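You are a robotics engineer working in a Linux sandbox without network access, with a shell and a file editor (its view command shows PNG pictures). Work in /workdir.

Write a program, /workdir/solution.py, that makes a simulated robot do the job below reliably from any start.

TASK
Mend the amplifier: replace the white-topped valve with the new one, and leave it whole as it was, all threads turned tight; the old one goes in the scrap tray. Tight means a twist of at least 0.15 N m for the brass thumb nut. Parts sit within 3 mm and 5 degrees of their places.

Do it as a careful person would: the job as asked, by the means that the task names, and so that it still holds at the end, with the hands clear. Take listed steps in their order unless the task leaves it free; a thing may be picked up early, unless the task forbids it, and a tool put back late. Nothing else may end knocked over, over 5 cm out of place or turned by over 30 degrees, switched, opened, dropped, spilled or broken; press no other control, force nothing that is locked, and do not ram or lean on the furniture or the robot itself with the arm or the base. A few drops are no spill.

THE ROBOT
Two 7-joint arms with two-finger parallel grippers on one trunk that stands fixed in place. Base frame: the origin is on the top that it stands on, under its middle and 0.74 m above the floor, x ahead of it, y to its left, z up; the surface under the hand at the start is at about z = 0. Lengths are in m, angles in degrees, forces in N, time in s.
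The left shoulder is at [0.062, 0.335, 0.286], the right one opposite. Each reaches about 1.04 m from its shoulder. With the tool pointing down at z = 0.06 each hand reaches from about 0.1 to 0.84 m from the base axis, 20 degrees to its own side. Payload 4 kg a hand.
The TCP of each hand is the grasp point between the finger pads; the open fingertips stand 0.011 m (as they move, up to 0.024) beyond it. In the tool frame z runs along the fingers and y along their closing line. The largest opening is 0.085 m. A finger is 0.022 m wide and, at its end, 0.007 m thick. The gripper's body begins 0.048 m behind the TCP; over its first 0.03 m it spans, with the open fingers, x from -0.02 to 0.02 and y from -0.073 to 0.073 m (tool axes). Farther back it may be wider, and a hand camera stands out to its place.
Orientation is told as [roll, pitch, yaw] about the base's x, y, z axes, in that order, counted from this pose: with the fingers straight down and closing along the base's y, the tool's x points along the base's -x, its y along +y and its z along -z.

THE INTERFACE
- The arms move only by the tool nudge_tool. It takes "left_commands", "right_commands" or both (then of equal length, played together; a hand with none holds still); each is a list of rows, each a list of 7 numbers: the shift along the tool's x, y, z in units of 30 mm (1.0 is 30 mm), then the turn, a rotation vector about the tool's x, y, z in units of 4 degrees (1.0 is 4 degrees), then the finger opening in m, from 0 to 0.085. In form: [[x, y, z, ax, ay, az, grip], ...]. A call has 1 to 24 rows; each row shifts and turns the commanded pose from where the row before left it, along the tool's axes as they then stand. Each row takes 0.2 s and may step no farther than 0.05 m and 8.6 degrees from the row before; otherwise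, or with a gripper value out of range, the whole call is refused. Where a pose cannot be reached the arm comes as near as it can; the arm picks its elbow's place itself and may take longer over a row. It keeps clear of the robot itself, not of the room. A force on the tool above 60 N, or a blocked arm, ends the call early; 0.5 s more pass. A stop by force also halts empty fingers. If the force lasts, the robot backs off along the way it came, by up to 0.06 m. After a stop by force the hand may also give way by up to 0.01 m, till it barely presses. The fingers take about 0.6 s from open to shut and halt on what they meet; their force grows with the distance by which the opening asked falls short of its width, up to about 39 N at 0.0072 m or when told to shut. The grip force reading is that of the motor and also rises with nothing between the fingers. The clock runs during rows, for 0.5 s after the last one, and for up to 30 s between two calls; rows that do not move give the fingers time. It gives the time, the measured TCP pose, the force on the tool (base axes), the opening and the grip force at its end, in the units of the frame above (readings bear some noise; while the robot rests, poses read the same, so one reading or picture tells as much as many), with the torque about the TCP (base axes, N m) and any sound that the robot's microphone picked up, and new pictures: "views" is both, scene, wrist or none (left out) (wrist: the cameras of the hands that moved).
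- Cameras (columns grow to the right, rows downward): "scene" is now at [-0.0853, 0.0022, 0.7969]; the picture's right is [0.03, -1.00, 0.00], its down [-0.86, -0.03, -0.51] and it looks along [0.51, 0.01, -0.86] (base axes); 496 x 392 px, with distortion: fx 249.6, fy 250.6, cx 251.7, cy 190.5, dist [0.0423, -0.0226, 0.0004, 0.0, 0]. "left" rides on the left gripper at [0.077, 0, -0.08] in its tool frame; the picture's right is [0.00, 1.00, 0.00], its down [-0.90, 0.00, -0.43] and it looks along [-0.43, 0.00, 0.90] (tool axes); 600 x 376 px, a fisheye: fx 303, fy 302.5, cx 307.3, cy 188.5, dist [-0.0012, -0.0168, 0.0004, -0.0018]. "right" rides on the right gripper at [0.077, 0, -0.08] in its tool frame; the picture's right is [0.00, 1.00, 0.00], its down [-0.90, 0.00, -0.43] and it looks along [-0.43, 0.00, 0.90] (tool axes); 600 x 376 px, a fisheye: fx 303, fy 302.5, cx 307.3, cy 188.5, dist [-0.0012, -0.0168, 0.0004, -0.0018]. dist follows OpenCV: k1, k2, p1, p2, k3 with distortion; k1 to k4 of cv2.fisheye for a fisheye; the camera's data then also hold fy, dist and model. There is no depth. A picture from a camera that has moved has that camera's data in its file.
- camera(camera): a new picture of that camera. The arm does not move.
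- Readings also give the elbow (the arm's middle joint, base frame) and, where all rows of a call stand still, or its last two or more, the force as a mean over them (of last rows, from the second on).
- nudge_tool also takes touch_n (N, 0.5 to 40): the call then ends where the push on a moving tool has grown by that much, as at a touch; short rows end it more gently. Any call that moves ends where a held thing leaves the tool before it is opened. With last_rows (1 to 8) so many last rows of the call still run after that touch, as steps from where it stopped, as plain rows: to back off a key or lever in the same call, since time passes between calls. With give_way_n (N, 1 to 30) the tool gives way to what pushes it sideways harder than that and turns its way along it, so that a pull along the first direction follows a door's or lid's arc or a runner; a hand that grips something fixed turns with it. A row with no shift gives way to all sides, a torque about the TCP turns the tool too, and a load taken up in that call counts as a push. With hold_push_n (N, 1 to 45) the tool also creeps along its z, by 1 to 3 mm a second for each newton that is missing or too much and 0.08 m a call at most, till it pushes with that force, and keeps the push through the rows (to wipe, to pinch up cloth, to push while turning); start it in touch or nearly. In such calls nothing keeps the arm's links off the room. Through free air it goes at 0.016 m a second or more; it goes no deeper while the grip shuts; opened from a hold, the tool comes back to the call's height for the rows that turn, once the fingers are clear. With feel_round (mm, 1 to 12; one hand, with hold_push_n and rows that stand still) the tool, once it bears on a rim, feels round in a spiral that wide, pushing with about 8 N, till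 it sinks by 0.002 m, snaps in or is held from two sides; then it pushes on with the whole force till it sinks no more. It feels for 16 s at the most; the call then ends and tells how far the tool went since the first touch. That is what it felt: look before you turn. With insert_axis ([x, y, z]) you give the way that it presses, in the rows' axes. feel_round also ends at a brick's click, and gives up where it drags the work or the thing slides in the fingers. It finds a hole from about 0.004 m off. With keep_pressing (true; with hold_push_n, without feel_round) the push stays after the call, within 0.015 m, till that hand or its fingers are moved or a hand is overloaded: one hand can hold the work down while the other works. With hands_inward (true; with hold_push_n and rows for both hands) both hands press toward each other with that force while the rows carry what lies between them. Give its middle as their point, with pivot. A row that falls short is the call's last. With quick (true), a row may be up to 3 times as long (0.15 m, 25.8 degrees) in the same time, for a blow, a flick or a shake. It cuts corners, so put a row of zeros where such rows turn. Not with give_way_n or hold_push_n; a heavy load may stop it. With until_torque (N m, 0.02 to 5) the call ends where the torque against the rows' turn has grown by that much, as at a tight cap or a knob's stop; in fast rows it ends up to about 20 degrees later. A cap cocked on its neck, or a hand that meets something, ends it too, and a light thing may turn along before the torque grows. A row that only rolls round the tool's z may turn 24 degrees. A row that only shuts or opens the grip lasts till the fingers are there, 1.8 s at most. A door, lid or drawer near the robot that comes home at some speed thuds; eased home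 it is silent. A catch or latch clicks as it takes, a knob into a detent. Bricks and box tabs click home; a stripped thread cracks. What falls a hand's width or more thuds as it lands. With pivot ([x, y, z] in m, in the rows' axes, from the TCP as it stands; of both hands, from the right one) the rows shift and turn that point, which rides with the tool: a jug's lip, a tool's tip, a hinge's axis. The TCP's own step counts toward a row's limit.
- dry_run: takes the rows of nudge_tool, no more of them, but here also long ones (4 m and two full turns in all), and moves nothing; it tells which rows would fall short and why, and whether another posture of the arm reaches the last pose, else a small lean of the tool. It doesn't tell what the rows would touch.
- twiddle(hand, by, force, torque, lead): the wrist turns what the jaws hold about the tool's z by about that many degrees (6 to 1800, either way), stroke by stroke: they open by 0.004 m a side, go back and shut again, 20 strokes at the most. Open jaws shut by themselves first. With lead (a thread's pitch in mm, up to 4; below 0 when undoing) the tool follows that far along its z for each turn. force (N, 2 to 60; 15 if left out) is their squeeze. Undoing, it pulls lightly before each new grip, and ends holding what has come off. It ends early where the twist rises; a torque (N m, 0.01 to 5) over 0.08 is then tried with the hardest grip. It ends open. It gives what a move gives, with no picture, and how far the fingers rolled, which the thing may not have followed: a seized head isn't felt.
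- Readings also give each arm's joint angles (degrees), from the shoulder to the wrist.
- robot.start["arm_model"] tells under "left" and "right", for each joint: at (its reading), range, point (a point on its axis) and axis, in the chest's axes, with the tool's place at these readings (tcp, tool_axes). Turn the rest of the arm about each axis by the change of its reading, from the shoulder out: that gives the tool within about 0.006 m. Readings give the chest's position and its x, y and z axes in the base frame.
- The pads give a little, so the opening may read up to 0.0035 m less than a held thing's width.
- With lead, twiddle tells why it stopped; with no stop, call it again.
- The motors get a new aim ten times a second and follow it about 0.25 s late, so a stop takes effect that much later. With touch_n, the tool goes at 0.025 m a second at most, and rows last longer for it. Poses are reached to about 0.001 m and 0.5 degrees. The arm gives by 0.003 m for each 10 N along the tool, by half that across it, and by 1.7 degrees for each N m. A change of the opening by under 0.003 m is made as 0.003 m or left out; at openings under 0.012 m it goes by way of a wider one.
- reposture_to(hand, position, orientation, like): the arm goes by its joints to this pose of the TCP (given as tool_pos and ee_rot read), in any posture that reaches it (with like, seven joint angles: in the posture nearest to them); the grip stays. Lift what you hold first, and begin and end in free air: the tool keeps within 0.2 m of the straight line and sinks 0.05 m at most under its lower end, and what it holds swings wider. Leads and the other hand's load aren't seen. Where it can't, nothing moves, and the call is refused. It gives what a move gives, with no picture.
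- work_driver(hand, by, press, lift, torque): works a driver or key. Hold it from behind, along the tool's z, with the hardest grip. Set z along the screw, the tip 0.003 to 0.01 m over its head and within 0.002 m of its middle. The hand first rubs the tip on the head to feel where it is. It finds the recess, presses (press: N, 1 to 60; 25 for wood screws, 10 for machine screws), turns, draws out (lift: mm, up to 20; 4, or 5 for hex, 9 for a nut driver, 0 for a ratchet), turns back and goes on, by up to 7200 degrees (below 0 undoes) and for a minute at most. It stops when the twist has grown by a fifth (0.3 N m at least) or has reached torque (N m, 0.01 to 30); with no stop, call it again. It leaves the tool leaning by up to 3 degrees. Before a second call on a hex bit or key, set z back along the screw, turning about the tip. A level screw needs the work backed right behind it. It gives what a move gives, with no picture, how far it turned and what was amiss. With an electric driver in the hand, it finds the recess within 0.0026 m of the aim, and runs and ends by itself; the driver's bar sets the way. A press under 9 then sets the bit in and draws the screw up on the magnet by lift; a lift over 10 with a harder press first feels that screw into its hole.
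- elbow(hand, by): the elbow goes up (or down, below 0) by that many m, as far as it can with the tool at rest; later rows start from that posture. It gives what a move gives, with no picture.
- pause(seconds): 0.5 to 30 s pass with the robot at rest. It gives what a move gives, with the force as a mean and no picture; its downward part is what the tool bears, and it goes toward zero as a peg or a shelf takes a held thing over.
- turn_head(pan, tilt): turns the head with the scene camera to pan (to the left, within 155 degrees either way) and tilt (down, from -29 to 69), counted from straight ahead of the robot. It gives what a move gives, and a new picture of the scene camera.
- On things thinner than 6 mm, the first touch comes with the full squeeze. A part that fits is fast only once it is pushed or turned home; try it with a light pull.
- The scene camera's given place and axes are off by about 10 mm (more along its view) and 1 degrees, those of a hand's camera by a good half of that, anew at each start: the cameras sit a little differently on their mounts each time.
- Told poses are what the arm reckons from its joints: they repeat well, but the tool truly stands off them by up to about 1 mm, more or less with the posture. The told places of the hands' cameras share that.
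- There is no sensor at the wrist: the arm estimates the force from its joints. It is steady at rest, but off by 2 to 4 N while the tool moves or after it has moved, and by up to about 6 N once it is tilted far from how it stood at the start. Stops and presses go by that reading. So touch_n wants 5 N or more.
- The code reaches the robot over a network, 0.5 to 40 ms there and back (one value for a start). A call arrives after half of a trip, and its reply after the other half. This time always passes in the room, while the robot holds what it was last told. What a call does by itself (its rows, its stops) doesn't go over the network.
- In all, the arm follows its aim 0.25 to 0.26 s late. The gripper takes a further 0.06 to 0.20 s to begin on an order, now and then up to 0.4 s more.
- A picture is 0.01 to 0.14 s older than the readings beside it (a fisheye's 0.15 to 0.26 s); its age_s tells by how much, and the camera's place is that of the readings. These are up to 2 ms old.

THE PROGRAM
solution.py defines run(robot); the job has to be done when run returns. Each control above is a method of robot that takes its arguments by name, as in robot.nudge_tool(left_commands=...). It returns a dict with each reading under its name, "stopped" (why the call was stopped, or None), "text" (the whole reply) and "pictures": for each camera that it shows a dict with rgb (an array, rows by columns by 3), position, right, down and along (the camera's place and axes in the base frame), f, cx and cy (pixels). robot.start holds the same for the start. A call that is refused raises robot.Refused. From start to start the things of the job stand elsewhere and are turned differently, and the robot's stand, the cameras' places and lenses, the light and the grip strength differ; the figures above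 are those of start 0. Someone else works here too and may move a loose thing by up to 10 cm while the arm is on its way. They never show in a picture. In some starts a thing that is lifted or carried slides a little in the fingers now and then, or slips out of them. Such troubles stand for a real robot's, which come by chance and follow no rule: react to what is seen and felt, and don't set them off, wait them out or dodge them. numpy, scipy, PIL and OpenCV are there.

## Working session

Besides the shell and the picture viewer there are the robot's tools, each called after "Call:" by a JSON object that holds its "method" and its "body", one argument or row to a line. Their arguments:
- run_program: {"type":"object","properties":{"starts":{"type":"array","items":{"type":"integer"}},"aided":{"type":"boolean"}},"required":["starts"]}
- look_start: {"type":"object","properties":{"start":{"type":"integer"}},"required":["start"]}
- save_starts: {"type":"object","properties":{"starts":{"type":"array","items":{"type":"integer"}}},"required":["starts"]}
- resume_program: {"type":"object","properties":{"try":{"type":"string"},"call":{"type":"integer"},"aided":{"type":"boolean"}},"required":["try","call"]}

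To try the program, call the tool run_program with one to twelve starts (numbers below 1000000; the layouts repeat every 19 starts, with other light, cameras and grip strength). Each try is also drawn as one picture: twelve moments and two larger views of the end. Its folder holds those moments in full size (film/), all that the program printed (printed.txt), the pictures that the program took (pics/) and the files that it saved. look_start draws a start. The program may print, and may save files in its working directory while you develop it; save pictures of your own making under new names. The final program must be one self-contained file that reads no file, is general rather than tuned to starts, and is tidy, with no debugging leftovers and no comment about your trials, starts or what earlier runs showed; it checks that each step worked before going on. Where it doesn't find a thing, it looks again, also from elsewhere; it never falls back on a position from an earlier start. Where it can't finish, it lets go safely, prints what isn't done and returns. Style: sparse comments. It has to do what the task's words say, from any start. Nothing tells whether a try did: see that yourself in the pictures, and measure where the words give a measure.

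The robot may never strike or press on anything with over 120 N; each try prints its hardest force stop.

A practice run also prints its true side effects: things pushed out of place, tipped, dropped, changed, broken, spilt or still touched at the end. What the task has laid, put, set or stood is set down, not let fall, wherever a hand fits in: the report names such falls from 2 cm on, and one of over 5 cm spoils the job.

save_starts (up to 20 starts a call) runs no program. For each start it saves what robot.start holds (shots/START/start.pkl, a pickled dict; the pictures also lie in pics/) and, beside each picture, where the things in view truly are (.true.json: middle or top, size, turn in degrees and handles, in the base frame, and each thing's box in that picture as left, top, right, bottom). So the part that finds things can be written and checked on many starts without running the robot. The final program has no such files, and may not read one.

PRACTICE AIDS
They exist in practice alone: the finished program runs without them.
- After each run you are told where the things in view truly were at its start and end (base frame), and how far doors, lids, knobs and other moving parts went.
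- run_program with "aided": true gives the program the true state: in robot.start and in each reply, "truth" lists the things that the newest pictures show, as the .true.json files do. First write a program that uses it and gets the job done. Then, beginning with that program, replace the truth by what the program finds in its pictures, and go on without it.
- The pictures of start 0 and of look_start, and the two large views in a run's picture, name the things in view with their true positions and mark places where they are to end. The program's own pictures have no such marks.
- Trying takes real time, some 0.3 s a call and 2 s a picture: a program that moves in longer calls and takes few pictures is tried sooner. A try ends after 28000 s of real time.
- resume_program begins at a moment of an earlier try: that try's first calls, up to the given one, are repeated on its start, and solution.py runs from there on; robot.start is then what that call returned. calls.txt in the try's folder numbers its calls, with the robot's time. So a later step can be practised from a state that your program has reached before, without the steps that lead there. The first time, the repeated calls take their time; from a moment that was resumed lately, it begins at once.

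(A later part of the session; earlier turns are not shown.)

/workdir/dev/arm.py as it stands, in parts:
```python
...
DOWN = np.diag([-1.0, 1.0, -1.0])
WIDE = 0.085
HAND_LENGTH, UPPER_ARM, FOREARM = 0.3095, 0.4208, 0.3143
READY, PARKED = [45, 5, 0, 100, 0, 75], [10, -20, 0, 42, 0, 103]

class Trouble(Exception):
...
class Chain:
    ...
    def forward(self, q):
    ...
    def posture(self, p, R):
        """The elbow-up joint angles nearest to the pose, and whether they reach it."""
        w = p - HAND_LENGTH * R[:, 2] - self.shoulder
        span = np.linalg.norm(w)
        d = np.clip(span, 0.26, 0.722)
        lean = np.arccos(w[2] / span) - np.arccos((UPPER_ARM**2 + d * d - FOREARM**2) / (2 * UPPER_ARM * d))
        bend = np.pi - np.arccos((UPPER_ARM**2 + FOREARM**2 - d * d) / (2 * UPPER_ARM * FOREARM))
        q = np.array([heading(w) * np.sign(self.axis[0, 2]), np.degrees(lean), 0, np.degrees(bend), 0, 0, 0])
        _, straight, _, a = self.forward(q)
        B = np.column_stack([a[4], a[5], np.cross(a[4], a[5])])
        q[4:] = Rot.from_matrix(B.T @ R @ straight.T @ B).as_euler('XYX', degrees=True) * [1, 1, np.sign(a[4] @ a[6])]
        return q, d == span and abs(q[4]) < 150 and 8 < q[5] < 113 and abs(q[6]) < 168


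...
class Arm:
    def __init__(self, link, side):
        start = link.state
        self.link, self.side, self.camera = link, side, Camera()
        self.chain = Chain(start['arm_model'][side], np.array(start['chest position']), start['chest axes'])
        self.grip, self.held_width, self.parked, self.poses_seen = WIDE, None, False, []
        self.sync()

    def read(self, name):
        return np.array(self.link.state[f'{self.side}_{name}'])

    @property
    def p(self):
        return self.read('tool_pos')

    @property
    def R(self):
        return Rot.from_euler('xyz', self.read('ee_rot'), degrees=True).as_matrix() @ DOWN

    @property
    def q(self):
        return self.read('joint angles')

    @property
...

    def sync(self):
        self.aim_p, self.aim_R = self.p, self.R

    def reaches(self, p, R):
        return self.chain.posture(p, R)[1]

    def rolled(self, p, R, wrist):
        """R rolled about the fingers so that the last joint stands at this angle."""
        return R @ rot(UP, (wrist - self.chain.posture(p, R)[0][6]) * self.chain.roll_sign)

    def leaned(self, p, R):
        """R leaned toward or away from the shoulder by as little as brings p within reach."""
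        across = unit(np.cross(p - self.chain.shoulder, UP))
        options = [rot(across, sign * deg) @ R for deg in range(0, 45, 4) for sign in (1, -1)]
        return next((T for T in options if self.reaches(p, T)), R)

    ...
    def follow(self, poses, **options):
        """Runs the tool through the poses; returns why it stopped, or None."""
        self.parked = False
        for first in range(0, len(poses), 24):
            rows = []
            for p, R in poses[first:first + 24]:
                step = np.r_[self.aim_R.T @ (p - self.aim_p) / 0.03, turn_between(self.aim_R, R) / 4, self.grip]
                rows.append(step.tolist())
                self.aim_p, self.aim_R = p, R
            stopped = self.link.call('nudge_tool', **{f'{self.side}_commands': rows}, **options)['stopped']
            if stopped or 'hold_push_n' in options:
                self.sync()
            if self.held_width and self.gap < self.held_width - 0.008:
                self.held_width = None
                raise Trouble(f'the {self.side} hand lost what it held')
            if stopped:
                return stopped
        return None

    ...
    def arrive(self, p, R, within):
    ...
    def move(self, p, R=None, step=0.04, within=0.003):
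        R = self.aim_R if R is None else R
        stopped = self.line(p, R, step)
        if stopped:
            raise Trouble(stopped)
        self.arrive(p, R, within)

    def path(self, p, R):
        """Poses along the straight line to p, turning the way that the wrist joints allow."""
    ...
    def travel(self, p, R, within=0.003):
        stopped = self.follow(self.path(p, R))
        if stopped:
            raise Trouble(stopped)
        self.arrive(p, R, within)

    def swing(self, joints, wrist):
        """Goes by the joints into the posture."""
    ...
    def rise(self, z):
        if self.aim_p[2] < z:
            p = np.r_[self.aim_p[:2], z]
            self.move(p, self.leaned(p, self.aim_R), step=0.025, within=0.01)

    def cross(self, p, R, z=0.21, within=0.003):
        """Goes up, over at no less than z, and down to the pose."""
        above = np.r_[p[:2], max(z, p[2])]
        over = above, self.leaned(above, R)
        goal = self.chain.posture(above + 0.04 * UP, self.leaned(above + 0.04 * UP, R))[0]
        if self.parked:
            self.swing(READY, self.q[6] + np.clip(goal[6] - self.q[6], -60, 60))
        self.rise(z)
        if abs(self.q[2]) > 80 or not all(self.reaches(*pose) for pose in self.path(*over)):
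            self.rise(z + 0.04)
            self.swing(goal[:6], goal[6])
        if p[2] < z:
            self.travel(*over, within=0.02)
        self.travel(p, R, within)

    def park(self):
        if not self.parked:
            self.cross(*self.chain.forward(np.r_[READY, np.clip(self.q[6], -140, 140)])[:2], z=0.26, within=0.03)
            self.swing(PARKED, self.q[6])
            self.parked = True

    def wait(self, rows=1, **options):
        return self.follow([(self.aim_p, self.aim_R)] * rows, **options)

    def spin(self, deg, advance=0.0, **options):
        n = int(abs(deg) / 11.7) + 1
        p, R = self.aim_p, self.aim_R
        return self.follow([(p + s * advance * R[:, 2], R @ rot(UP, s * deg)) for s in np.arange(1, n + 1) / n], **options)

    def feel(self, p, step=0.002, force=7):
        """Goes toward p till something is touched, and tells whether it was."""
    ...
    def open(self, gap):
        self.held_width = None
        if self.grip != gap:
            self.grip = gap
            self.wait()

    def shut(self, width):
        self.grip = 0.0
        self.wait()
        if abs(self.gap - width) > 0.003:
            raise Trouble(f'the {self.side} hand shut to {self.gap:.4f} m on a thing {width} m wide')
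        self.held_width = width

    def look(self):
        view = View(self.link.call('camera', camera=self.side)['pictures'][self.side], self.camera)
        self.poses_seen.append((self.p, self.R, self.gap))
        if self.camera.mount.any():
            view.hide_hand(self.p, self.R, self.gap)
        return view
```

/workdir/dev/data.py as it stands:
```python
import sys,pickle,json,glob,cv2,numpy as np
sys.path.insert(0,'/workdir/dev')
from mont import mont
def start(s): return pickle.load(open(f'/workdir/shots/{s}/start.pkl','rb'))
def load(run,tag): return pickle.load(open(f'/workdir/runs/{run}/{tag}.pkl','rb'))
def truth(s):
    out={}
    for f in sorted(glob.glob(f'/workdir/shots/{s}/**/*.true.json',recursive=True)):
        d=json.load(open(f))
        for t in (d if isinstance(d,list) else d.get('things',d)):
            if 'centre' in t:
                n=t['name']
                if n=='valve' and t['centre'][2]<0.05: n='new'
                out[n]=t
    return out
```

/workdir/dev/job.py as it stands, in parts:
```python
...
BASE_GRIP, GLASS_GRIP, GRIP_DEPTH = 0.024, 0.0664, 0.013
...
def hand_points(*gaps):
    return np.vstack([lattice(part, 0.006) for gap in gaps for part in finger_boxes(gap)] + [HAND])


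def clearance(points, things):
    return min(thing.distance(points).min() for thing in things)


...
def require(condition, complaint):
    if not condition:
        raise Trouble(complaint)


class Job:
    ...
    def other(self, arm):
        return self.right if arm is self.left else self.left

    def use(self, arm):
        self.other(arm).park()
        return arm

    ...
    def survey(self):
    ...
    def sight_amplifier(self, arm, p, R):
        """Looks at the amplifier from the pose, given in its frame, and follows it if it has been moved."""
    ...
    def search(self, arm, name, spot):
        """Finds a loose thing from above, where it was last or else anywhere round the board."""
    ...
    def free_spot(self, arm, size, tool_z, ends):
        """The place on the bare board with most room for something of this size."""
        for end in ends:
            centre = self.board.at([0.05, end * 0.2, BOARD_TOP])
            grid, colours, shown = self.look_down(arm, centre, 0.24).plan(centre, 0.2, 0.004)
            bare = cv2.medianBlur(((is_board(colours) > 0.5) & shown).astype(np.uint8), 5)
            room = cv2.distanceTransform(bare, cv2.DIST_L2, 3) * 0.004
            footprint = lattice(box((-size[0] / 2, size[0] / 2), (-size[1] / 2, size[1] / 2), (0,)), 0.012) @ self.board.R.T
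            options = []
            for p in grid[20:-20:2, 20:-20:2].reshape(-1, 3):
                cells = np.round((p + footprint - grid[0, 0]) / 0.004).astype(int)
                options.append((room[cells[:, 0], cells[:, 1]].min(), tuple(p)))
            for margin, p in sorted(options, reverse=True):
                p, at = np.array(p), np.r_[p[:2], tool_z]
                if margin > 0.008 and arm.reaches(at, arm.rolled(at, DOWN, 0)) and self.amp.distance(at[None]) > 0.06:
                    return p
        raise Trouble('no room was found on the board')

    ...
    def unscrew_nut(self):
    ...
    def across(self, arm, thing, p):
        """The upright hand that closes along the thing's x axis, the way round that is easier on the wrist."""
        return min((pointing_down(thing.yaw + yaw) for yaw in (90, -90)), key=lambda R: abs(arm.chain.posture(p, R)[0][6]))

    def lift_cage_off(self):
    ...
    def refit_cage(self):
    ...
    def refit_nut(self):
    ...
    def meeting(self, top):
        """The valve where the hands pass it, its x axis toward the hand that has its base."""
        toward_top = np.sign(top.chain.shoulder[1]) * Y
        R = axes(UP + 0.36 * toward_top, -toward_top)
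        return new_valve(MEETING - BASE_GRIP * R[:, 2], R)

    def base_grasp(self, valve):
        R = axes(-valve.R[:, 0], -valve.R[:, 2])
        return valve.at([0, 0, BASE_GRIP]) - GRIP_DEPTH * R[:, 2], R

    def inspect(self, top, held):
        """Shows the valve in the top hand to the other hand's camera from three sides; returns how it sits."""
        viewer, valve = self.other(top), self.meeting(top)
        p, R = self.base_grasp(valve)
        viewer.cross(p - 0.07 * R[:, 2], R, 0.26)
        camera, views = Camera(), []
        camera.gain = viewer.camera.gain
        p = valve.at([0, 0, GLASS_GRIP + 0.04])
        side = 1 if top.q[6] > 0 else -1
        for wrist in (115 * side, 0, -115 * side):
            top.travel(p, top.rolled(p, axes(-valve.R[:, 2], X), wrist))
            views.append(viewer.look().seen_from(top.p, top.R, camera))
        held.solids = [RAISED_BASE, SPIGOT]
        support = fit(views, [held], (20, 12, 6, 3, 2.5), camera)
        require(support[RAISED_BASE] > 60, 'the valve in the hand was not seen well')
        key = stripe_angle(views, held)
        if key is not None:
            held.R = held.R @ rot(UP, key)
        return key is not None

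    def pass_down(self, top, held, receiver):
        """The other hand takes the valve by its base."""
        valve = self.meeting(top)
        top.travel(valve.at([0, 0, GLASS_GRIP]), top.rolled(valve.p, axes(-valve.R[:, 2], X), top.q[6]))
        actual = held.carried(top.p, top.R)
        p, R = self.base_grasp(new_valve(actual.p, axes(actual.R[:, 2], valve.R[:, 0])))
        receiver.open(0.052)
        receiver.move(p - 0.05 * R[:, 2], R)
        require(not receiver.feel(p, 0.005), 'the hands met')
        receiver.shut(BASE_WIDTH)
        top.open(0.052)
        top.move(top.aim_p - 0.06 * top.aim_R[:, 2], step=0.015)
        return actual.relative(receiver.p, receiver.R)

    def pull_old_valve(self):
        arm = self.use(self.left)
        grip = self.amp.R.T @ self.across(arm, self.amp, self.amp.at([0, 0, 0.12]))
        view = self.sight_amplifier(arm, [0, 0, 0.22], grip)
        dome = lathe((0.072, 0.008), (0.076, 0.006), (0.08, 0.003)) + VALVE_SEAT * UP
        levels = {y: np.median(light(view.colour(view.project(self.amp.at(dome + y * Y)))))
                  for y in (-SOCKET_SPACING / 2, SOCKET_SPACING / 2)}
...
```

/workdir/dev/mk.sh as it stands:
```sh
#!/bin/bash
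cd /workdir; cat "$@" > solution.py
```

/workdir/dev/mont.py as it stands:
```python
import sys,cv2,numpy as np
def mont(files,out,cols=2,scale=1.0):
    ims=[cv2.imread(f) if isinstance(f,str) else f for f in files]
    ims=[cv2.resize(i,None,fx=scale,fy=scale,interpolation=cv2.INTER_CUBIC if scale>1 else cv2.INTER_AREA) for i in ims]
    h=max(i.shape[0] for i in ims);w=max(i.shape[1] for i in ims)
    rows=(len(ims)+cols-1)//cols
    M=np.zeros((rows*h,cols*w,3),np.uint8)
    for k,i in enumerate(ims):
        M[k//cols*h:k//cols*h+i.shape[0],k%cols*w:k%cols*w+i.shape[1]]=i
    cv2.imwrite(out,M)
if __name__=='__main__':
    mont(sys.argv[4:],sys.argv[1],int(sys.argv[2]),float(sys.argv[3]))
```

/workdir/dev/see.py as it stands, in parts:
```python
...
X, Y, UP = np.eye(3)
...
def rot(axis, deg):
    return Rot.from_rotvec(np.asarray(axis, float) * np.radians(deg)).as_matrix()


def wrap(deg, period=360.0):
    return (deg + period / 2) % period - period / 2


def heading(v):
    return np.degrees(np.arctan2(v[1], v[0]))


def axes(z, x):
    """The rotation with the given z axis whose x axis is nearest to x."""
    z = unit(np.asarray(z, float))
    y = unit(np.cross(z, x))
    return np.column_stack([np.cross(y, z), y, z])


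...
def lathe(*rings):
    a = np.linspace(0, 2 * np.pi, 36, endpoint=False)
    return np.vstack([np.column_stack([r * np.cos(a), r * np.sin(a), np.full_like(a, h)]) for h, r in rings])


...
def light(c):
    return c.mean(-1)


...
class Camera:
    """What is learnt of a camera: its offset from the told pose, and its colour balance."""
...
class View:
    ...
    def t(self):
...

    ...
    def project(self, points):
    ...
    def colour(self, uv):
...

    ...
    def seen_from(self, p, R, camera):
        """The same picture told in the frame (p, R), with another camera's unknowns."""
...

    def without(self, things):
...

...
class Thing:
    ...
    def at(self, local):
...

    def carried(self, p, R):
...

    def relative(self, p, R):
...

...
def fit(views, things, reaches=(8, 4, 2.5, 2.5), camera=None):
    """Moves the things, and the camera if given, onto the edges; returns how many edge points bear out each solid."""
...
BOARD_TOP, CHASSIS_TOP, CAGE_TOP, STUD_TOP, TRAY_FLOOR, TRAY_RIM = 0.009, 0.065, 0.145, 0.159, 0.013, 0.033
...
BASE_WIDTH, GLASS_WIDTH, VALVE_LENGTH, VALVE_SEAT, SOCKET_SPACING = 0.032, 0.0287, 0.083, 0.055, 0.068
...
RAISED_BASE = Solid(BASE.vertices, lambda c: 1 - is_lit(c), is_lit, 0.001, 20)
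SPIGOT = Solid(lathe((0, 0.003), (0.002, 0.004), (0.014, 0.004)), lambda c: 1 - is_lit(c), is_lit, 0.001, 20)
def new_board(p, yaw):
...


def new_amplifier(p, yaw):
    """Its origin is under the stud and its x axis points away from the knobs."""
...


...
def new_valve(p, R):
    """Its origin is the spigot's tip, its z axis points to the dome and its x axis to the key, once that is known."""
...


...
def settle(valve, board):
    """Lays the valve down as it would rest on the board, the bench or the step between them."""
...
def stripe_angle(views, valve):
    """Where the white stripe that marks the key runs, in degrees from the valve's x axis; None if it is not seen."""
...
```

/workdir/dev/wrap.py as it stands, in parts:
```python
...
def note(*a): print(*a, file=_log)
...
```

View /workdir/v/a.png

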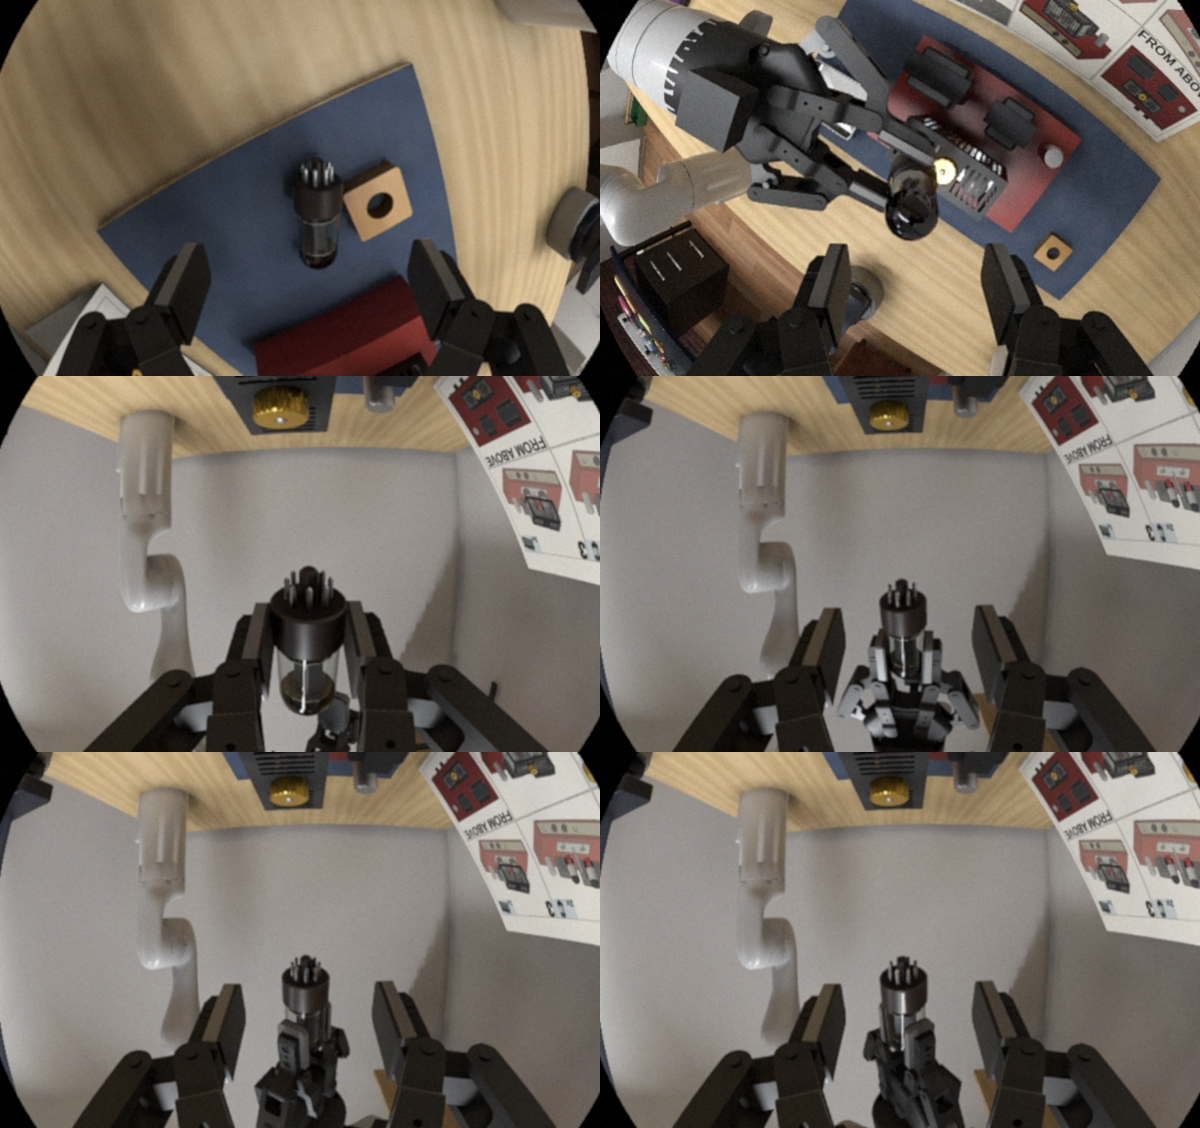

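```bash
cd /workdir; python - <<'E'
s=open('dev/arm.py').read()
s=s.replace("READY, PARKED = [45, 5, 0, 100, 0, 75], [10, -20, 0, 42, 0, 103]","READY, PARKED = [50, -3, 0, 108, 0, 75], [20, -28, 0, 48, 0, 105]")
s=s.replace('"""The elbow-up joint angles nearest to the pose, and whether they reach it."""','"""The elbow-up joint angles nearest to the pose, and their ease: below 0 out of reach, 1 well within it."""')
s=s.replace("        return q, d == span and abs(q[4]) < 150 and 8 < q[5] < 113 and abs(q[6]) < 168\n",
"        return q, min(1, (0.722 - span) / 0.04, (span - 0.26) / 0.04, (150 - abs(q[4])) / 30,\n                      (q[5] - 8) / 15, (113 - q[5]) / 15, (168 - abs(q[6])) / 35)\n")
s=s.replace("self.grip, self.held_width, self.parked, self.poses_seen = WIDE, None, False, []","self.grip, self.held_width, self.poses_seen = WIDE, None, []")
s=s.replace("        self.parked = False\n","").replace("            self.parked = True\n","")
s=s.replace("""    def sync(self):""","""    @property
    def parked(self):
        return self.p[2] > 0.6

    def sync(self):""")
s=s.replace("""    def reaches(self, p, R):
        return self.chain.posture(p, R)[1]
""","""    def ease(self, p, R):
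        return self.chain.posture(p, R)[1]
""")
s=s.replace("if self.reaches(p, T)), R)","if self.ease(p, T) > 0.2), R)").replace("not all(self.reaches(*pose) for pose in self.path(*over))","min(self.ease(*pose) for pose in self.path(*over)) < 0")
s=s.replace("""            self.cross(*self.chain.forward(np.r_[READY, np.clip(self.q[6], -140, 140)])[:2], z=0.26, within=0.03)
""","""            self.rise(0.26)
            self.swing(READY, self.q[6])
""")
open('dev/arm.py','w').write(s)

s=open('dev/job.py').read()
s=s.replace("arm.reaches(at, arm.rolled(at, DOWN, 0))","arm.ease(at, arm.rolled(at, DOWN, 0)) > 0")
old=s[s.index("    def inspect(self"):]
new='''    def inspect(self, top, held):
        """Shows the valve in the top hand to the other hand's camera from three sides; tells if its key was seen."""
        viewer, valve = self.other(top), self.meeting(top)
        p, R = self.base_grasp(valve)
        viewer.open(0.056)
        viewer.cross(p - 0.05 * R[:, 2], R, 0.26)
        camera, views = Camera(), []
        camera.gain = viewer.camera.gain
        p = valve.at([0, 0, GLASS_GRIP])
        side = 1 if top.q[6] > 0 else -1
        for wrist in (115 * side, 0, -115 * side):
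            top.travel(p, top.rolled(p, axes(-valve.R[:, 2], X), wrist))
            views.append(viewer.look().seen_from(top.p, top.R, camera))
        held.solids, held.free = [RAISED_BASE, SPIGOT], [0, 1, 2, 3, 4]
        support = fit(views, [held], (20, 12, 6, 3, 2.5), camera)
        require(support[RAISED_BASE] > 60, 'the valve in the hand was not seen well')
        key = stripe_angle(views, held)
        if key is not None:
            held.R = held.R @ rot(UP, key)
        return key is not None

    def take_base(self, receiver, top, held):
        """The receiver shuts on the base of the valve in the top hand; returns where the valve is."""
        actual = held.carried(top.p, top.R)
        p, R = self.base_grasp(new_valve(actual.p, axes(actual.R[:, 2], self.meeting(top).R[:, 0])))
        receiver.move(p - 0.04 * R[:, 2], R, within=0.001)
        require(not receiver.feel(p, 0.005), 'the hands met')
        receiver.shut(BASE_WIDTH)
        top.open(0.056)
        return actual

    def take_glass(self, top, giver, held, R):
        """The top hand, turned to R, shuts on the glass of the valve in the giver; returns how it holds it."""
        actual = held.carried(giver.p, giver.R)
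        p = actual.at([0, 0, GLASS_GRIP])
        require(not top.feel(p, 0.005), 'the hands met')
        top.shut(GLASS_WIDTH)
        giver.open(0.056)
        giver.move(giver.aim_p - 0.05 * giver.aim_R[:, 2], step=0.015)
        return actual.relative(top.p, top.R)

    def pull_old_valve(self):
        arm = self.use(self.left)
        grip = self.amp.R.T @ self.across(arm, self.amp, self.amp.at([0, 0, 0.12]))
        view = self.sight_amplifier(arm, [0, 0, 0.22], grip)
        dome = lathe((0.072, 0.008), (0.076, 0.006), (0.08, 0.003)) + VALVE_SEAT * UP
        levels = {y: np.median(light(view.colour(view.project(self.amp.at(dome + y * Y)))))
                  for y in (-SOCKET_SPACING / 2, SOCKET_SPACING / 2)}
        note('domes', levels)
        self.socket = max(levels, key=levels.get) * Y
        require(max(levels.values()) > 1.5 * min(levels.values()), 'neither valve has a white top')
        valve = self.seated_valve()
        p, R = valve.at([0, 0, GLASS_GRIP]), self.amp.R @ grip
        arm.open(0.044)
        arm.move(p + 0.065 * UP, R, within=0.001)
        require(not arm.feel(p, 0.005), 'the fingers met something beside the old valve')
        arm.shut(GLASS_WIDTH)
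        held = valve.relative(arm.p, arm.R)
        arm.move(p + 0.02 * UP, step=0.003)
        arm.move(p + 0.13 * UP, step=0.015)
        return arm, held

    def seated_valve(self):
        return new_valve(self.amp.at(self.socket + VALVE_SEAT * UP), self.amp.R @ rot(UP, 180))

    def scrap_old_valve(self):
        self.use(self.right)
        view, tray = self.search(self.right, 'tray', spot_tray)
        fit([view], [tray], (8, 5, 3))
        note('tray', tray.p, tray.yaw)
        top, held = self.pull_old_valve()
        arm, valve = self.other(top), self.meeting(top)
        p = valve.at([0, 0, GLASS_GRIP])
        top.cross(p, top.rolled(p, axes(-valve.R[:, 2], X), 115), 0.26)
        self.inspect(top, held)
        note('held', held.p, held.R[:, 2], held.yaw, held.carried(top.p, top.R).middle)
        held = self.take_base(arm, top, held).relative(arm.p, arm.R)
        top.move(top.aim_p - 0.06 * top.aim_R[:, 2], step=0.015)
        top.park()
        options = []
        for sign in (1, -1):
            R = axes(sign * tray.R[:, 1], UP) @ axes(held.R[:, 2], -UP).T
            p = tray.at([0, 0, TRAY_FLOOR + 0.016]) - R @ held.middle
            options.append((arm.ease(p, R), p, R))
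        ease, p, R = max(options, key=lambda option: option[0])
        require(ease > 0, 'the tray is out of reach')
        arm.cross(p + 0.05 * UP, R, 0.24)
        if not arm.feel(p + 0.005 * UP, 0.005):
            arm.feel(p - 0.004 * UP, 0.0015)
        require(arm.p[2] < p[2] + 0.005, 'the old valve does not go down into the tray')
        arm.open(0.042)
        arm.move(arm.aim_p + 0.06 * UP, step=0.012)

    def lying_grasp(self, valve, arms):
        """The best way for one of the arms to take the lying valve by its base, with the camera over the pins."""
        points, obstacles = hand_points(BASE_WIDTH, BASE_WIDTH + 0.012), self.obstacles('new valve')
        straight = axes(-axes(valve.R[:, 2], UP)[:, 0], -valve.R[:, 2])
        options = []
        for roll, pitch, depth in itertools.product(range(-30, 31, 6), range(-30, 19, 6), (0.013, 0.016, 0.019)):
            R = straight @ rot(X, roll) @ rot(Y, pitch)
            p = valve.at([0, 0, BASE_GRIP]) - depth * R[:, 2]
            hand = p + points @ R.T
            if min(hand[:, 2].min(), clearance(hand, [self.board])) < 0:
                continue
            low = hand[:, 2] < 0.06
            room = min(clearance(hand[low], obstacles) / 0.004, clearance(hand[~low], obstacles) / 0.012, 1)
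            for arm in arms:
                ease = min(arm.ease(p, R), arm.ease(p - 0.04 * R[:, 2], R))
                if min(room, ease) > 0:
                    options.append(((abs(roll) + 0.7 * abs(pitch)) / 30 + 100 * depth - 3 * room - 2 * ease, arm, p, R))
        require(options, 'no way was found to take the new valve')
        return min(options, key=lambda option: option[0])[1:]

    def take_new_valve(self):
        spot = partial(spot_valve, self.board)
        view, valve = self.search(self.use(self.right), 'new valve', spot)
        arm, p, R = self.lying_grasp(valve, [self.left, self.right])
        self.use(arm).cross(p - 0.07 * R[:, 2], arm.leaned(p - 0.07 * R[:, 2], R), within=0.01)
        valve = spot(arm.look().without(self.obstacles('new valve')), valve.middle)
        require(valve, 'the new valve is not where it was')
        note('valve', valve.middle, heading(valve.R[:, 2]))
        arm, p, R = self.lying_grasp(valve, [arm])
        arm.open(BASE_WIDTH + 0.012)
        arm.move(p - 0.04 * R[:, 2], R, within=0.001)
        require(not arm.feel(p, 0.004), 'the fingers met something beside the new valve')
        arm.shut(BASE_WIDTH)
        del self.loose['new valve']
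        held = valve.relative(arm.p, arm.R)
        arm.move(p - 0.04 * R[:, 2], step=0.012, within=0.01)
        return arm, held

    def seating(self, held):
        """The hand's pose with the held valve home in the socket."""
        seat = self.seated_valve()
        R = seat.R @ held.R.T
        return seat.p - R @ held.p, R

    def fit_new_valve(self):
        giver, held = self.take_new_valve()
        top = self.other(giver)
        valve = self.meeting(top)
        R = valve.R @ axes(held.R[:, 2], -UP).T
        giver.cross(valve.p - R @ held.p, R, 0.24)
        giver.look()
        p = valve.at([0, 0, GLASS_GRIP])
        R = top.rolled(p, axes(-valve.R[:, 2], X), 115)
        top.open(0.056)
        top.cross(p - 0.05 * R[:, 2], R, 0.3)
        held = self.take_glass(top, giver, held.carried(np.zeros(3), np.eye(3)), R)
        wanted = self.across(top, self.amp, self.amp.at([0, 0, 0.12])).T @ self.seated_valve().R[:, 0]
        for _ in range(4):
            seen = self.inspect(top, held)
            off = wrap(held.yaw - heading(wanted)) if seen else 50
            note('held', held.p, held.R[:, 2], held.yaw, seen, off, held.carried(top.p, top.R).middle)
            if abs(off) < 25:
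                break
            start = top.rolled(p, top.aim_R, -off / 2 * top.chain.roll_sign)
            top.travel(p, start)
            held = self.take_base(giver, top, held).relative(giver.p, giver.R)
            actual = held.carried(giver.p, giver.R)
            top.travel(actual.at([0, 0, GLASS_GRIP]), axes(-actual.R[:, 2], start @ rot(UP, off) @ X), 0.001)
            held = self.take_glass(top, giver, held, None)
        else:
            raise Trouble('the key of the new valve could not be lined up')
        giver.move(giver.aim_p - 0.07 * giver.aim_R[:, 2])
        giver.park()
        self.insert(top, held)

    def insert(self, arm, held):
        p, R = self.seating(held)
        self.sight_amplifier(arm, (p + 0.125 * UP - self.amp.p) @ self.amp.R, self.amp.R.T @ R)
        p, R = self.seating(held)
        arm.move(p + 0.09 * UP, R, within=0.001)
        require(not arm.feel(p + 0.02 * UP, 0.005), 'the new valve met something above the socket')
        arm.arrive(p + 0.02 * UP, R, 0.0006)
        arm.look()
        arm.feel(p - 0.003 * UP, 0.0015, 6)
        if arm.p[2] > p[2] + 0.012:
            arm.wait(2, hold_push_n=8, feel_round=4)
        for turn in (8, -16, 24, -32):
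            if arm.p[2] > p[2] + 0.007:
                arm.spin(turn, hold_push_n=6)
        require(arm.p[2] < p[2] + 0.007, 'the pins do not go into the socket')
        arm.wait(10, hold_push_n=25)
        require(arm.p[2] < p[2] + 0.002, 'the new valve does not go home')
        arm.open(0.044)
        arm.move(arm.aim_p + 0.07 * UP, step=0.012)


def run(robot):
    j = Job(robot)
    j.survey()
    note('board', j.board.p, j.board.yaw, 'amp', j.amp.p, j.amp.yaw, {k: (t.middle, t.yaw) for k, t in j.loose.items()})
    j.unscrew_nut()
    j.lift_cage_off()
    j.scrap_old_valve()
    j.fit_new_valve()
    j.refit_cage()
    j.refit_nut()
    j.left.park()
'''
s=s.replace(old,new)
open('dev/job.py','w').write(s)
E
cat > /tmp/a.py <<'E'
exec(open('/workdir/dev/off.py').read())
from data import start,truth
import time
rng=np.random.default_rng(0)
for s in range(19):
    class F: pass
    f=F(); f.start=start(s); j=Job(f); T=truth(s)
    S=np.array(T['brass thumb nut']['centre'])
    j.board=new_board(S+[0.024,0,0],0); j.amp=new_amplifier(S,0)
    if 'new' not in T: print(s,'unseen'); continue
    c=np.array(T['new']['centre']); out=[]; t=time.time()
    for h in range(0,360,45):
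        a=rot(UP,h)@X; v=new_valve(c-0.0415*a,axes(a,UP)); settle(v,j.board)
        if clearance(v.at(lathe((0.014,.016),(.034,.016),(.05,.014),(.075,.012))),j.obstacles())<-0.002: out.append('--'); continue
        try:
            arm,p,R=j.lying_grasp(v,[j.left,j.right]); out.append(f'{arm.side[0]}{np.degrees(np.arccos(-R[2,2])):.0f}/{min(arm.ease(p,R),arm.ease(p-0.04*R[:,2],R)):.1f}')
        except Trouble: out.append('NO')
    print(s,S[:2],c,T['new']['yaw'],T['new']['tilt'],' '.join(out),round((time.time()-t)/8,1))
E
python /tmp/a.py
```

```text
0 [ 0.321 -0.01 ] [ 0.323 -0.225  0.025] 68.0 92 -- r24/1.0 r24/1.0 -- -- l10/1.0 NO -- 0.4
1 [0.321 0.09 ] [ 0.269 -0.175  0.025] 51.0 92 l2/1.0 l2/1.0 l2/1.0 l2/1.0 l2/1.0 l18/1.0 r13/1.0 l18/0.8 0.8
2 [0.271 0.04 ] [ 0.218 -0.234  0.024] -22.0 90 l2/1.0 l2/1.0 l0/1.0 l2/1.0 l2/1.0 l6/1.0 r24/1.0 l18/1.0 1.0
3 [ 0.221 -0.01 ] [ 0.182 -0.313  0.019] -12.0 82 NO l16/0.6 l12/1.0 l5/1.0 l2/1.0 l3/1.0 l20/0.5 l9/0.5 0.6
4 [ 0.321 -0.01 ] [ 0.152 -0.24   0.015] 26.0 92 l6/1.0 NO l6/1.0 l6/1.0 l2/1.0 l2/1.0 l25/0.9 l16/1.0 0.7
5 [ 0.321 -0.01 ] [ 0.185 -0.227  0.015] -24.0 94 l7/1.0 l20/1.0 l2/1.0 l6/1.0 l3/1.0 l6/1.0 r28/1.0 l16/1.0 0.6
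6 [ 0.221 -0.01 ] [ 0.278 -0.212  0.025] -137.0 92 l2/1.0 l2/1.0 l2/1.0 l2/1.0 l2/1.0 l6/1.0 r27/1.0 r10/0.9 0.7
7 [0.271 0.04 ] [ 0.177 -0.204  0.025] -57.0 92 l2/1.0 l14/1.0 l2/1.0 l7/1.0 l1/1.0 l4/1.0 l31/1.0 l10/1.0 0.9
8 [0.271 0.04 ] [ 0.155 -0.219  0.021] 139.0 78 l5/1.0 l19/0.5 l2/1.0 l13/1.0 l14/1.0 l7/1.0 l24/0.8 l11/1.0 0.7
9 [ 0.221 -0.01 ] [ 0.26  -0.344  0.015] 156.0 94 l6/1.0 l6/1.0 l8/1.0 l8/0.9 l6/1.0 l6/1.0 r18/1.0 l22/1.0 0.7
10 [0.271 0.04 ] [ 0.173 -0.228  0.024] 177.0 95 l2/1.0 l20/1.0 l2/1.0 l5/1.0 l6/1.0 l5/1.0 l20/0.8 l14/1.0 1.1
11 [ 0.271 -0.06 ] [ 0.276 -0.253  0.025] 117.0 92 -- -- r24/1.0 l4/1.0 -- -- NO -- 0.3
12 [ 0.221 -0.01 ] [ 0.232 -0.226  0.025] -133.0 92 l11/1.0 l27/1.0 l18/1.0 -- -- l8/1.0 r23/0.4 r27/1.0 0.5
13 [ 0.271 -0.11 ] [ 0.292 -0.354  0.025] -151.0 92 l12/1.0 l12/1.0 l14/1.0 l14/1.0 r10/1.0 l7/1.0 r12/1.0 l22/1.0 0.7
14 [0.271 0.04 ] [ 0.304 -0.22   0.025] 3.0 92 l2/1.0 l2/1.0 l2/1.0 l2/1.0 l2/1.0 l2/1.0 r7/1.0 r10/1.0 0.8
15 [0.271 0.04 ] [ 0.305 -0.219  0.025] 87.0 92 l2/1.0 l2/1.0 l2/1.0 l2/1.0 l2/1.0 l2/1.0 r7/1.0 r6/0.9 0.8
16 [0.271 0.04 ] [ 0.253 -0.228  0.024] 56.0 92 l2/1.0 l2/1.0 l2/1.0 l2/1.0 l2/1.0 l4/1.0 r19/1.0 l15/1.0 0.9
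17 [ 0.321 -0.01 ] [ 0.186 -0.245  0.015] 157.0 94 l5/1.0 l21/1.0 l6/1.0 l6/1.0 l3/1.0 l6/1.0 l20/0.9 l16/1.0 0.6
18 [ 0.221 -0.01 ] [ 0.248 -0.22   0.025] 68.0 92 l2/1.0 l2/1.0 l2/1.0 l2/1.0 l2/1.0 l14/1.0 l20/0.1 r19/1.0 0.8
```

```bash
cd /workdir; python - <<'E'
s=open('dev/job.py').read()
s=s.replace("""            top.travel(actual.at([0, 0, GLASS_GRIP]), axes(-actual.R[:, 2], start @ rot(UP, off) @ X), 0.001)
""","""            top.move(top.aim_p - 0.015 * top.aim_R[:, 2])
            top.travel(actual.at([0, 0, GLASS_GRIP + 0.015]), axes(-actual.R[:, 2], start @ rot(UP, off) @ X), 0.001)
""")
open('dev/job.py','w').write(s)
E
dev/mk.sh dev/see.py dev/arm.py dev/job.py dev/wrap.py
```

```text
(no output)
```

Call:
{"method": "run_program", "body": {
  "starts": [3,0,1,8],
  "aided": true
}}

```text
start 3: the program ran to its end; ended at 213 s after 104 calls; force stops 0; side effects: none; picture: runs/018_start3/film.png
truly, at the start (base frame, m): black valve cage middle [0.221, -0.01, 0.105], turned -90.0 degrees; valve middle [0.221, 0.024, 0.097], turned -90.0 degrees; valve middle [0.182, -0.313, 0.019], turned -12.0 degrees; brass thumb nut middle [0.221, -0.01, 0.152], turned -90.0 degrees; white-topped valve middle [0.221, -0.044, 0.097], turned -90.0 degrees; scrap tray top [0.185, 0.195, 0.013], turned -90.0 degrees; amplifier leaflet middle [0.498, -0.012, 0.133], turned -91.0 degrees; valve amplifier middle [0.249, -0.01, 0.084], turned -90.0 degrees; blue parts board middle [0.245, -0.01, 0.013], turned -90.0 degrees; scrap tray middle [0.185, 0.195, 0.021], turned -90.0 degrees
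truly, at the end (base frame, m): black valve cage middle [0.221, -0.01, 0.105], turned -90.0 degrees; valve middle [0.221, 0.024, 0.097], turned -90.0 degrees; valve middle [0.182, -0.313, 0.019], turned -12.0 degrees; brass thumb nut middle [0.295, -0.202, 0.016], turned -9.0 degrees; white-topped valve middle [0.221, -0.044, 0.097], turned -90.0 degrees; scrap tray top [0.185, 0.195, 0.013], turned -90.0 degrees; valve amplifier middle [0.249, -0.01, 0.084], turned -90.0 degrees; blue parts board middle [0.245, -0.01, 0.013], turned -90.0 degrees; scrap tray middle [0.185, 0.195, 0.021], turned -90.0 degrees; amplifier leaflet middle [0.498, -0.012, 0.133], turned -91.0 degrees
for s in shares], **options)
           ~~~~~~~~~~~^^^^^^^^^^^^^^^^^^^^^^^^^^^^^^^^^^^^^^^^^^^^^^^^^^^^^^^^^^^^^^^^^^^^^^^^^^^^^^^^^^^^^^^^^^^^^
  File "solution.py", line 607, in follow
    raise Trouble(f'the {self.side} hand lost what it held')
<run_path>.Trouble: the left hand lost what it held

start 0: the program ran to its end; ended at 59 s after 31 calls; force stops 0; side effects: none; picture: runs/018_start0/film.png
truly, at the start (base frame, m): black valve cage middle [0.321, -0.01, 0.105], turned -90.0 degrees; valve middle [0.321, 0.024, 0.097], turned -90.0 degrees; valve middle [0.323, -0.225, 0.025], turned 68.0 degrees; brass thumb nut middle [0.321, -0.01, 0.152], turned -90.0 degrees; white-topped valve middle [0.321, -0.044, 0.097], turned -90.0 degrees; scrap tray top [0.285, 0.195, 0.013], turned -90.0 degrees; valve amplifier middle [0.349, -0.01, 0.084], turned -90.0 degrees; scrap tray middle [0.285, 0.195, 0.021], turned -90.0 degrees; blue parts board middle [0.345, -0.01, 0.013], turned -90.0 degrees; amplifier leaflet middle [0.6, -0.034, 0.133], turned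 -88.0 degrees
truly, at the end (base frame, m): black valve cage middle [0.321, -0.01, 0.105], turned -90.0 degrees; valve middle [0.321, 0.024, 0.097], turned -90.0 degrees; valve middle [0.323, -0.225, 0.025], turned 68.0 degrees; brass thumb nut middle [0.321, -0.01, 0.152], turned -90.0 degrees; white-topped valve middle [0.321, -0.044, 0.097], turned -90.0 degrees; scrap tray top [0.285, 0.195, 0.013], turned -90.0 degrees; valve amplifier middle [0.349, -0.01, 0.084], turned -90.0 degrees; blue parts board middle [0.345, -0.01, 0.013], turned -90.0 degrees; scrap tray middle [0.285, 0.195, 0.021], turned -90.0 degrees; amplifier leaflet middle [0.6, -0.034, 0.133], turned -88.0 degrees
solution.py", line 891, in unscrew_nut
    require(fit([view], [nut])[NUT] > 8, 'the nut is not on the stud')
    ~~~~~~~^^^^^^^^^^^^^^^^^^^^^^^^^^^^^^^^^^^^^^^^^^^^^^^^^^^^^^^^^^^
  File "solution.py", line 751, in require
    raise Trouble(complaint)
<run_path>.Trouble: the nut is not on the stud

start 1: the program ran to its end; ended at 61 s after 31 calls; force stops 0; side effects: none; picture: runs/018_start1/film.png
truly, at the start (base frame, m): black valve cage middle [0.321, 0.09, 0.105], turned -90.0 degrees; valve middle [0.321, 0.124, 0.097], turned -90.0 degrees; valve middle [0.269, -0.175, 0.025], turned 51.0 degrees; brass thumb nut middle [0.321, 0.09, 0.152], turned -90.0 degrees; white-topped valve middle [0.321, 0.056, 0.097], turned -90.0 degrees; scrap tray top [0.285, 0.295, 0.013], turned -90.0 degrees; valve amplifier middle [0.349, 0.09, 0.084], turned -90.0 degrees; scrap tray middle [0.285, 0.295, 0.021], turned -90.0 degrees; amplifier leaflet middle [0.607, 0.081, 0.133], turned -92.0 degrees
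truly, at the end (base frame, m): black valve cage middle [0.321, 0.09, 0.105], turned -90.0 degrees; valve middle [0.321, 0.124, 0.097], turned -90.0 degrees; valve middle [0.269, -0.175, 0.025], turned 51.0 degrees; brass thumb nut middle [0.321, 0.09, 0.152], turned -90.0 degrees; white-topped valve middle [0.321, 0.056, 0.097], turned -90.0 degrees; scrap tray top [0.285, 0.295, 0.013], turned -90.0 degrees; valve amplifier middle [0.349, 0.09, 0.084], turned -90.0 degrees; blue parts board middle [0.345, 0.09, 0.013], turned -90.0 degrees; scrap tray middle [0.285, 0.295, 0.021], turned -90.0 degrees; amplifier leaflet middle [0.607, 0.081, 0.133], turned -92.0 degrees
solution.py", line 891, in unscrew_nut
    require(fit([view], [nut])[NUT] > 8, 'the nut is not on the stud')
    ~~~~~~~^^^^^^^^^^^^^^^^^^^^^^^^^^^^^^^^^^^^^^^^^^^^^^^^^^^^^^^^^^^
  File "solution.py", line 751, in require
    raise Trouble(complaint)
<run_path>.Trouble: the nut is not on the stud

start 8: the program ran to its end; ended at 177 s after 78 calls; force stops 0; side effects: none; picture: runs/018_start8/film.png
truly, at the start (base frame, m): black valve cage middle [0.271, 0.04, 0.105], turned -90.0 degrees; valve middle [0.271, 0.074, 0.097], turned -90.0 degrees; valve middle [0.155, -0.219, 0.021], turned 139.0 degrees; brass thumb nut middle [0.271, 0.04, 0.152], turned -90.0 degrees; white-topped valve middle [0.271, 0.006, 0.097], turned -90.0 degrees; scrap tray top [0.235, 0.245, 0.013], turned -90.0 degrees; valve amplifier middle [0.299, 0.04, 0.084], turned -90.0 degrees; amplifier leaflet middle [0.552, 0.061, 0.133], turned -92.0 degrees; blue parts board middle [0.295, 0.04, 0.013], turned -90.0 degrees; scrap tray middle [0.235, 0.245, 0.021], turned -90.0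 degrees
truly, at the end (base frame, m): black valve cage middle [0.271, 0.041, 0.105], turned -90.0 degrees; valve middle [0.271, 0.075, 0.097], turned -90.0 degrees; valve middle [0.155, -0.219, 0.021], turned 132.0 degrees; brass thumb nut middle [0.271, 0.041, 0.156], turned 134.0 degrees; white-topped valve middle [0.271, 0.007, 0.097], turned -90.0 degrees; scrap tray top [0.235, 0.245, 0.013], turned -90.0 degrees; valve amplifier middle [0.299, 0.041, 0.084], turned -90.0 degrees; blue parts board middle [0.295, 0.04, 0.013], turned -90.0 degrees; scrap tray middle [0.235, 0.245, 0.021], turned -90.0 degrees; amplifier leaflet middle [0.552, 0.061, 0.133], turned -92.0 degrees
for s in shares], **options)
           ~~~~~~~~~~~^^^^^^^^^^^^^^^^^^^^^^^^^^^^^^^^^^^^^^^^^^^^^^^^^^^^^^^^^^^^^^^^^^^^^^^^^^^^^^^^^^^^^^^^^^^^^
  File "solution.py", line 607, in follow
    raise Trouble(f'the {self.side} hand lost what it held')
<run_path>.Trouble: the left hand lost what it held
```

```bash
cd /workdir; for s in 3 0 1 8; do echo == $s; grep -v "^        T" runs/018_start$s/log.txt | tail -22 | grep -v "^    \|^  File" | cut -c1-260; done
```

```text
== 3
103 211.2 lift_cage_off.move L4  [221.7,-9.5,166.6] [0.1,0.0,89.4] F[0.2,-0.3,-1.3] g49.9 q[52,20,-16,111,7,49,19] 
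104 212.5 lift_cage_off.move L8  [221.5,-9.2,220.9] [0.0,0.2,89.4] F[-0.4,0.8,0.0] g0.0 q[51,16,-17,106,5,59,21] stopped in row 5 (left hand): the held thing left the tool; the commanded pose is now the measured one
Traceback (most recent call last):
<run_path>.Trouble: the left hand lost what it held

cpu 2.192541729
== 0
26 49.5 survey.calibrate.travel L11  [321.9,-61.0,280.1] [0.3,0.2,-104.7] F[-0.6,-0.6,1.8] g85.2 q[74,24,27,83,-11,76,-122] 
27  survey.calibrate.look L 
board [ 0.3458 -0.0103  0.    ] 0.09334580665126892 amp [ 0.3217 -0.0101  0.    ] 0.0618197228029646 {'tray': (array([0.2824, 0.1987, 0.0165]), np.float64(0.0)), 'new valve': (array([ 0.3218, -0.2284,  0.0247]), np.float64(66.27063770040137))}
28 55.4 unscrew_nut.sight_amplifier.cross.travel L24  [321.1,-24.8,229.7] [-0.1,-0.3,71.2] F[-0.4,-1.0,0.2] g85.2 q[45,23,-13,93,6,64,50] 
29 57.9 unscrew_nut.sight_amplifier.cross.travel L10  [320.8,-10.3,209.0] [0.0,-0.3,-5.5] F[-1.4,-0.7,0.2] g85.2 q[31,25,-30,98,14,61,120] 
30 58.7 unscrew_nut.sight_amplifier.cross.travel L1  [321.0,-10.2,209.4] [0.0,-0.3,-5.3] F[-1.2,-0.4,0.2] g85.2 q[32,25,-30,98,14,61,120] 
31  unscrew_nut.sight_amplifier.look L 
Traceback (most recent call last):
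<run_path>.Trouble: the nut is not on the stud

cpu 1.841937996
== 1
26 51.4 survey.calibrate.travel L11  [332.9,46.0,280.6] [0.0,0.0,-94.8] F[-2.6,0.0,-0.2] g85.3 q[62,14,20,97,-5,71,-126] 
27  survey.calibrate.look L 
board [0.3463 0.0907 0.    ] 0.9066986597532406 amp [0.3222 0.0905 0.    ] 0.6968978827825388 {'tray': (array([0.2862, 0.2997, 0.0165]), np.float64(0.0)), 'new valve': (array([ 0.2749, -0.1755,  0.0247]), np.float64(50.55081043363014))}
28 57.2 unscrew_nut.sight_amplifier.cross.travel L24  [324.9,76.6,230.2] [0.0,0.0,81.3] F[-1.8,3.3,0.6] g85.3 q[37,13,-8,107,2,60,53] 
29 59.8 unscrew_nut.sight_amplifier.cross.travel L10  [322.2,90.3,209.3] [-0.1,0.1,4.7] F[0.4,0.4,0.8] g85.3 q[27,14,-19,111,5,56,127] 
30 60.5 unscrew_nut.sight_amplifier.cross.travel L1  [322.2,89.9,208.8] [-0.1,0.1,4.8] F[-0.2,0.7,1.3] g85.3 q[27,14,-19,111,5,56,127] 
31  unscrew_nut.sight_amplifier.look L 
Traceback (most recent call last):
<run_path>.Trouble: the nut is not on the stud

cpu 1.75876468
== 8
77 175.5 unscrew_nut.feel L9 {'touch_n': 7} [271.4,40.7,184.3] [0.3,0.0,-102.6] F[0.3,-0.9,-2.4] g25.6 q[75,16,27,114,-9,51,-121] 
78 176.9 unscrew_nut.move L4  [271.3,41.0,205.6] [0.3,0.0,-102.6] F[0.2,0.1,-1.9] g0.0 q[76,14,27,112,-8,55,-123] stopped in row 4 (left hand): the held thing left the tool; the commanded pose is now the measured one
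Traceback (most recent call last):
<run_path>.Trouble: the left hand lost what it held

cpu 1.917055737
```

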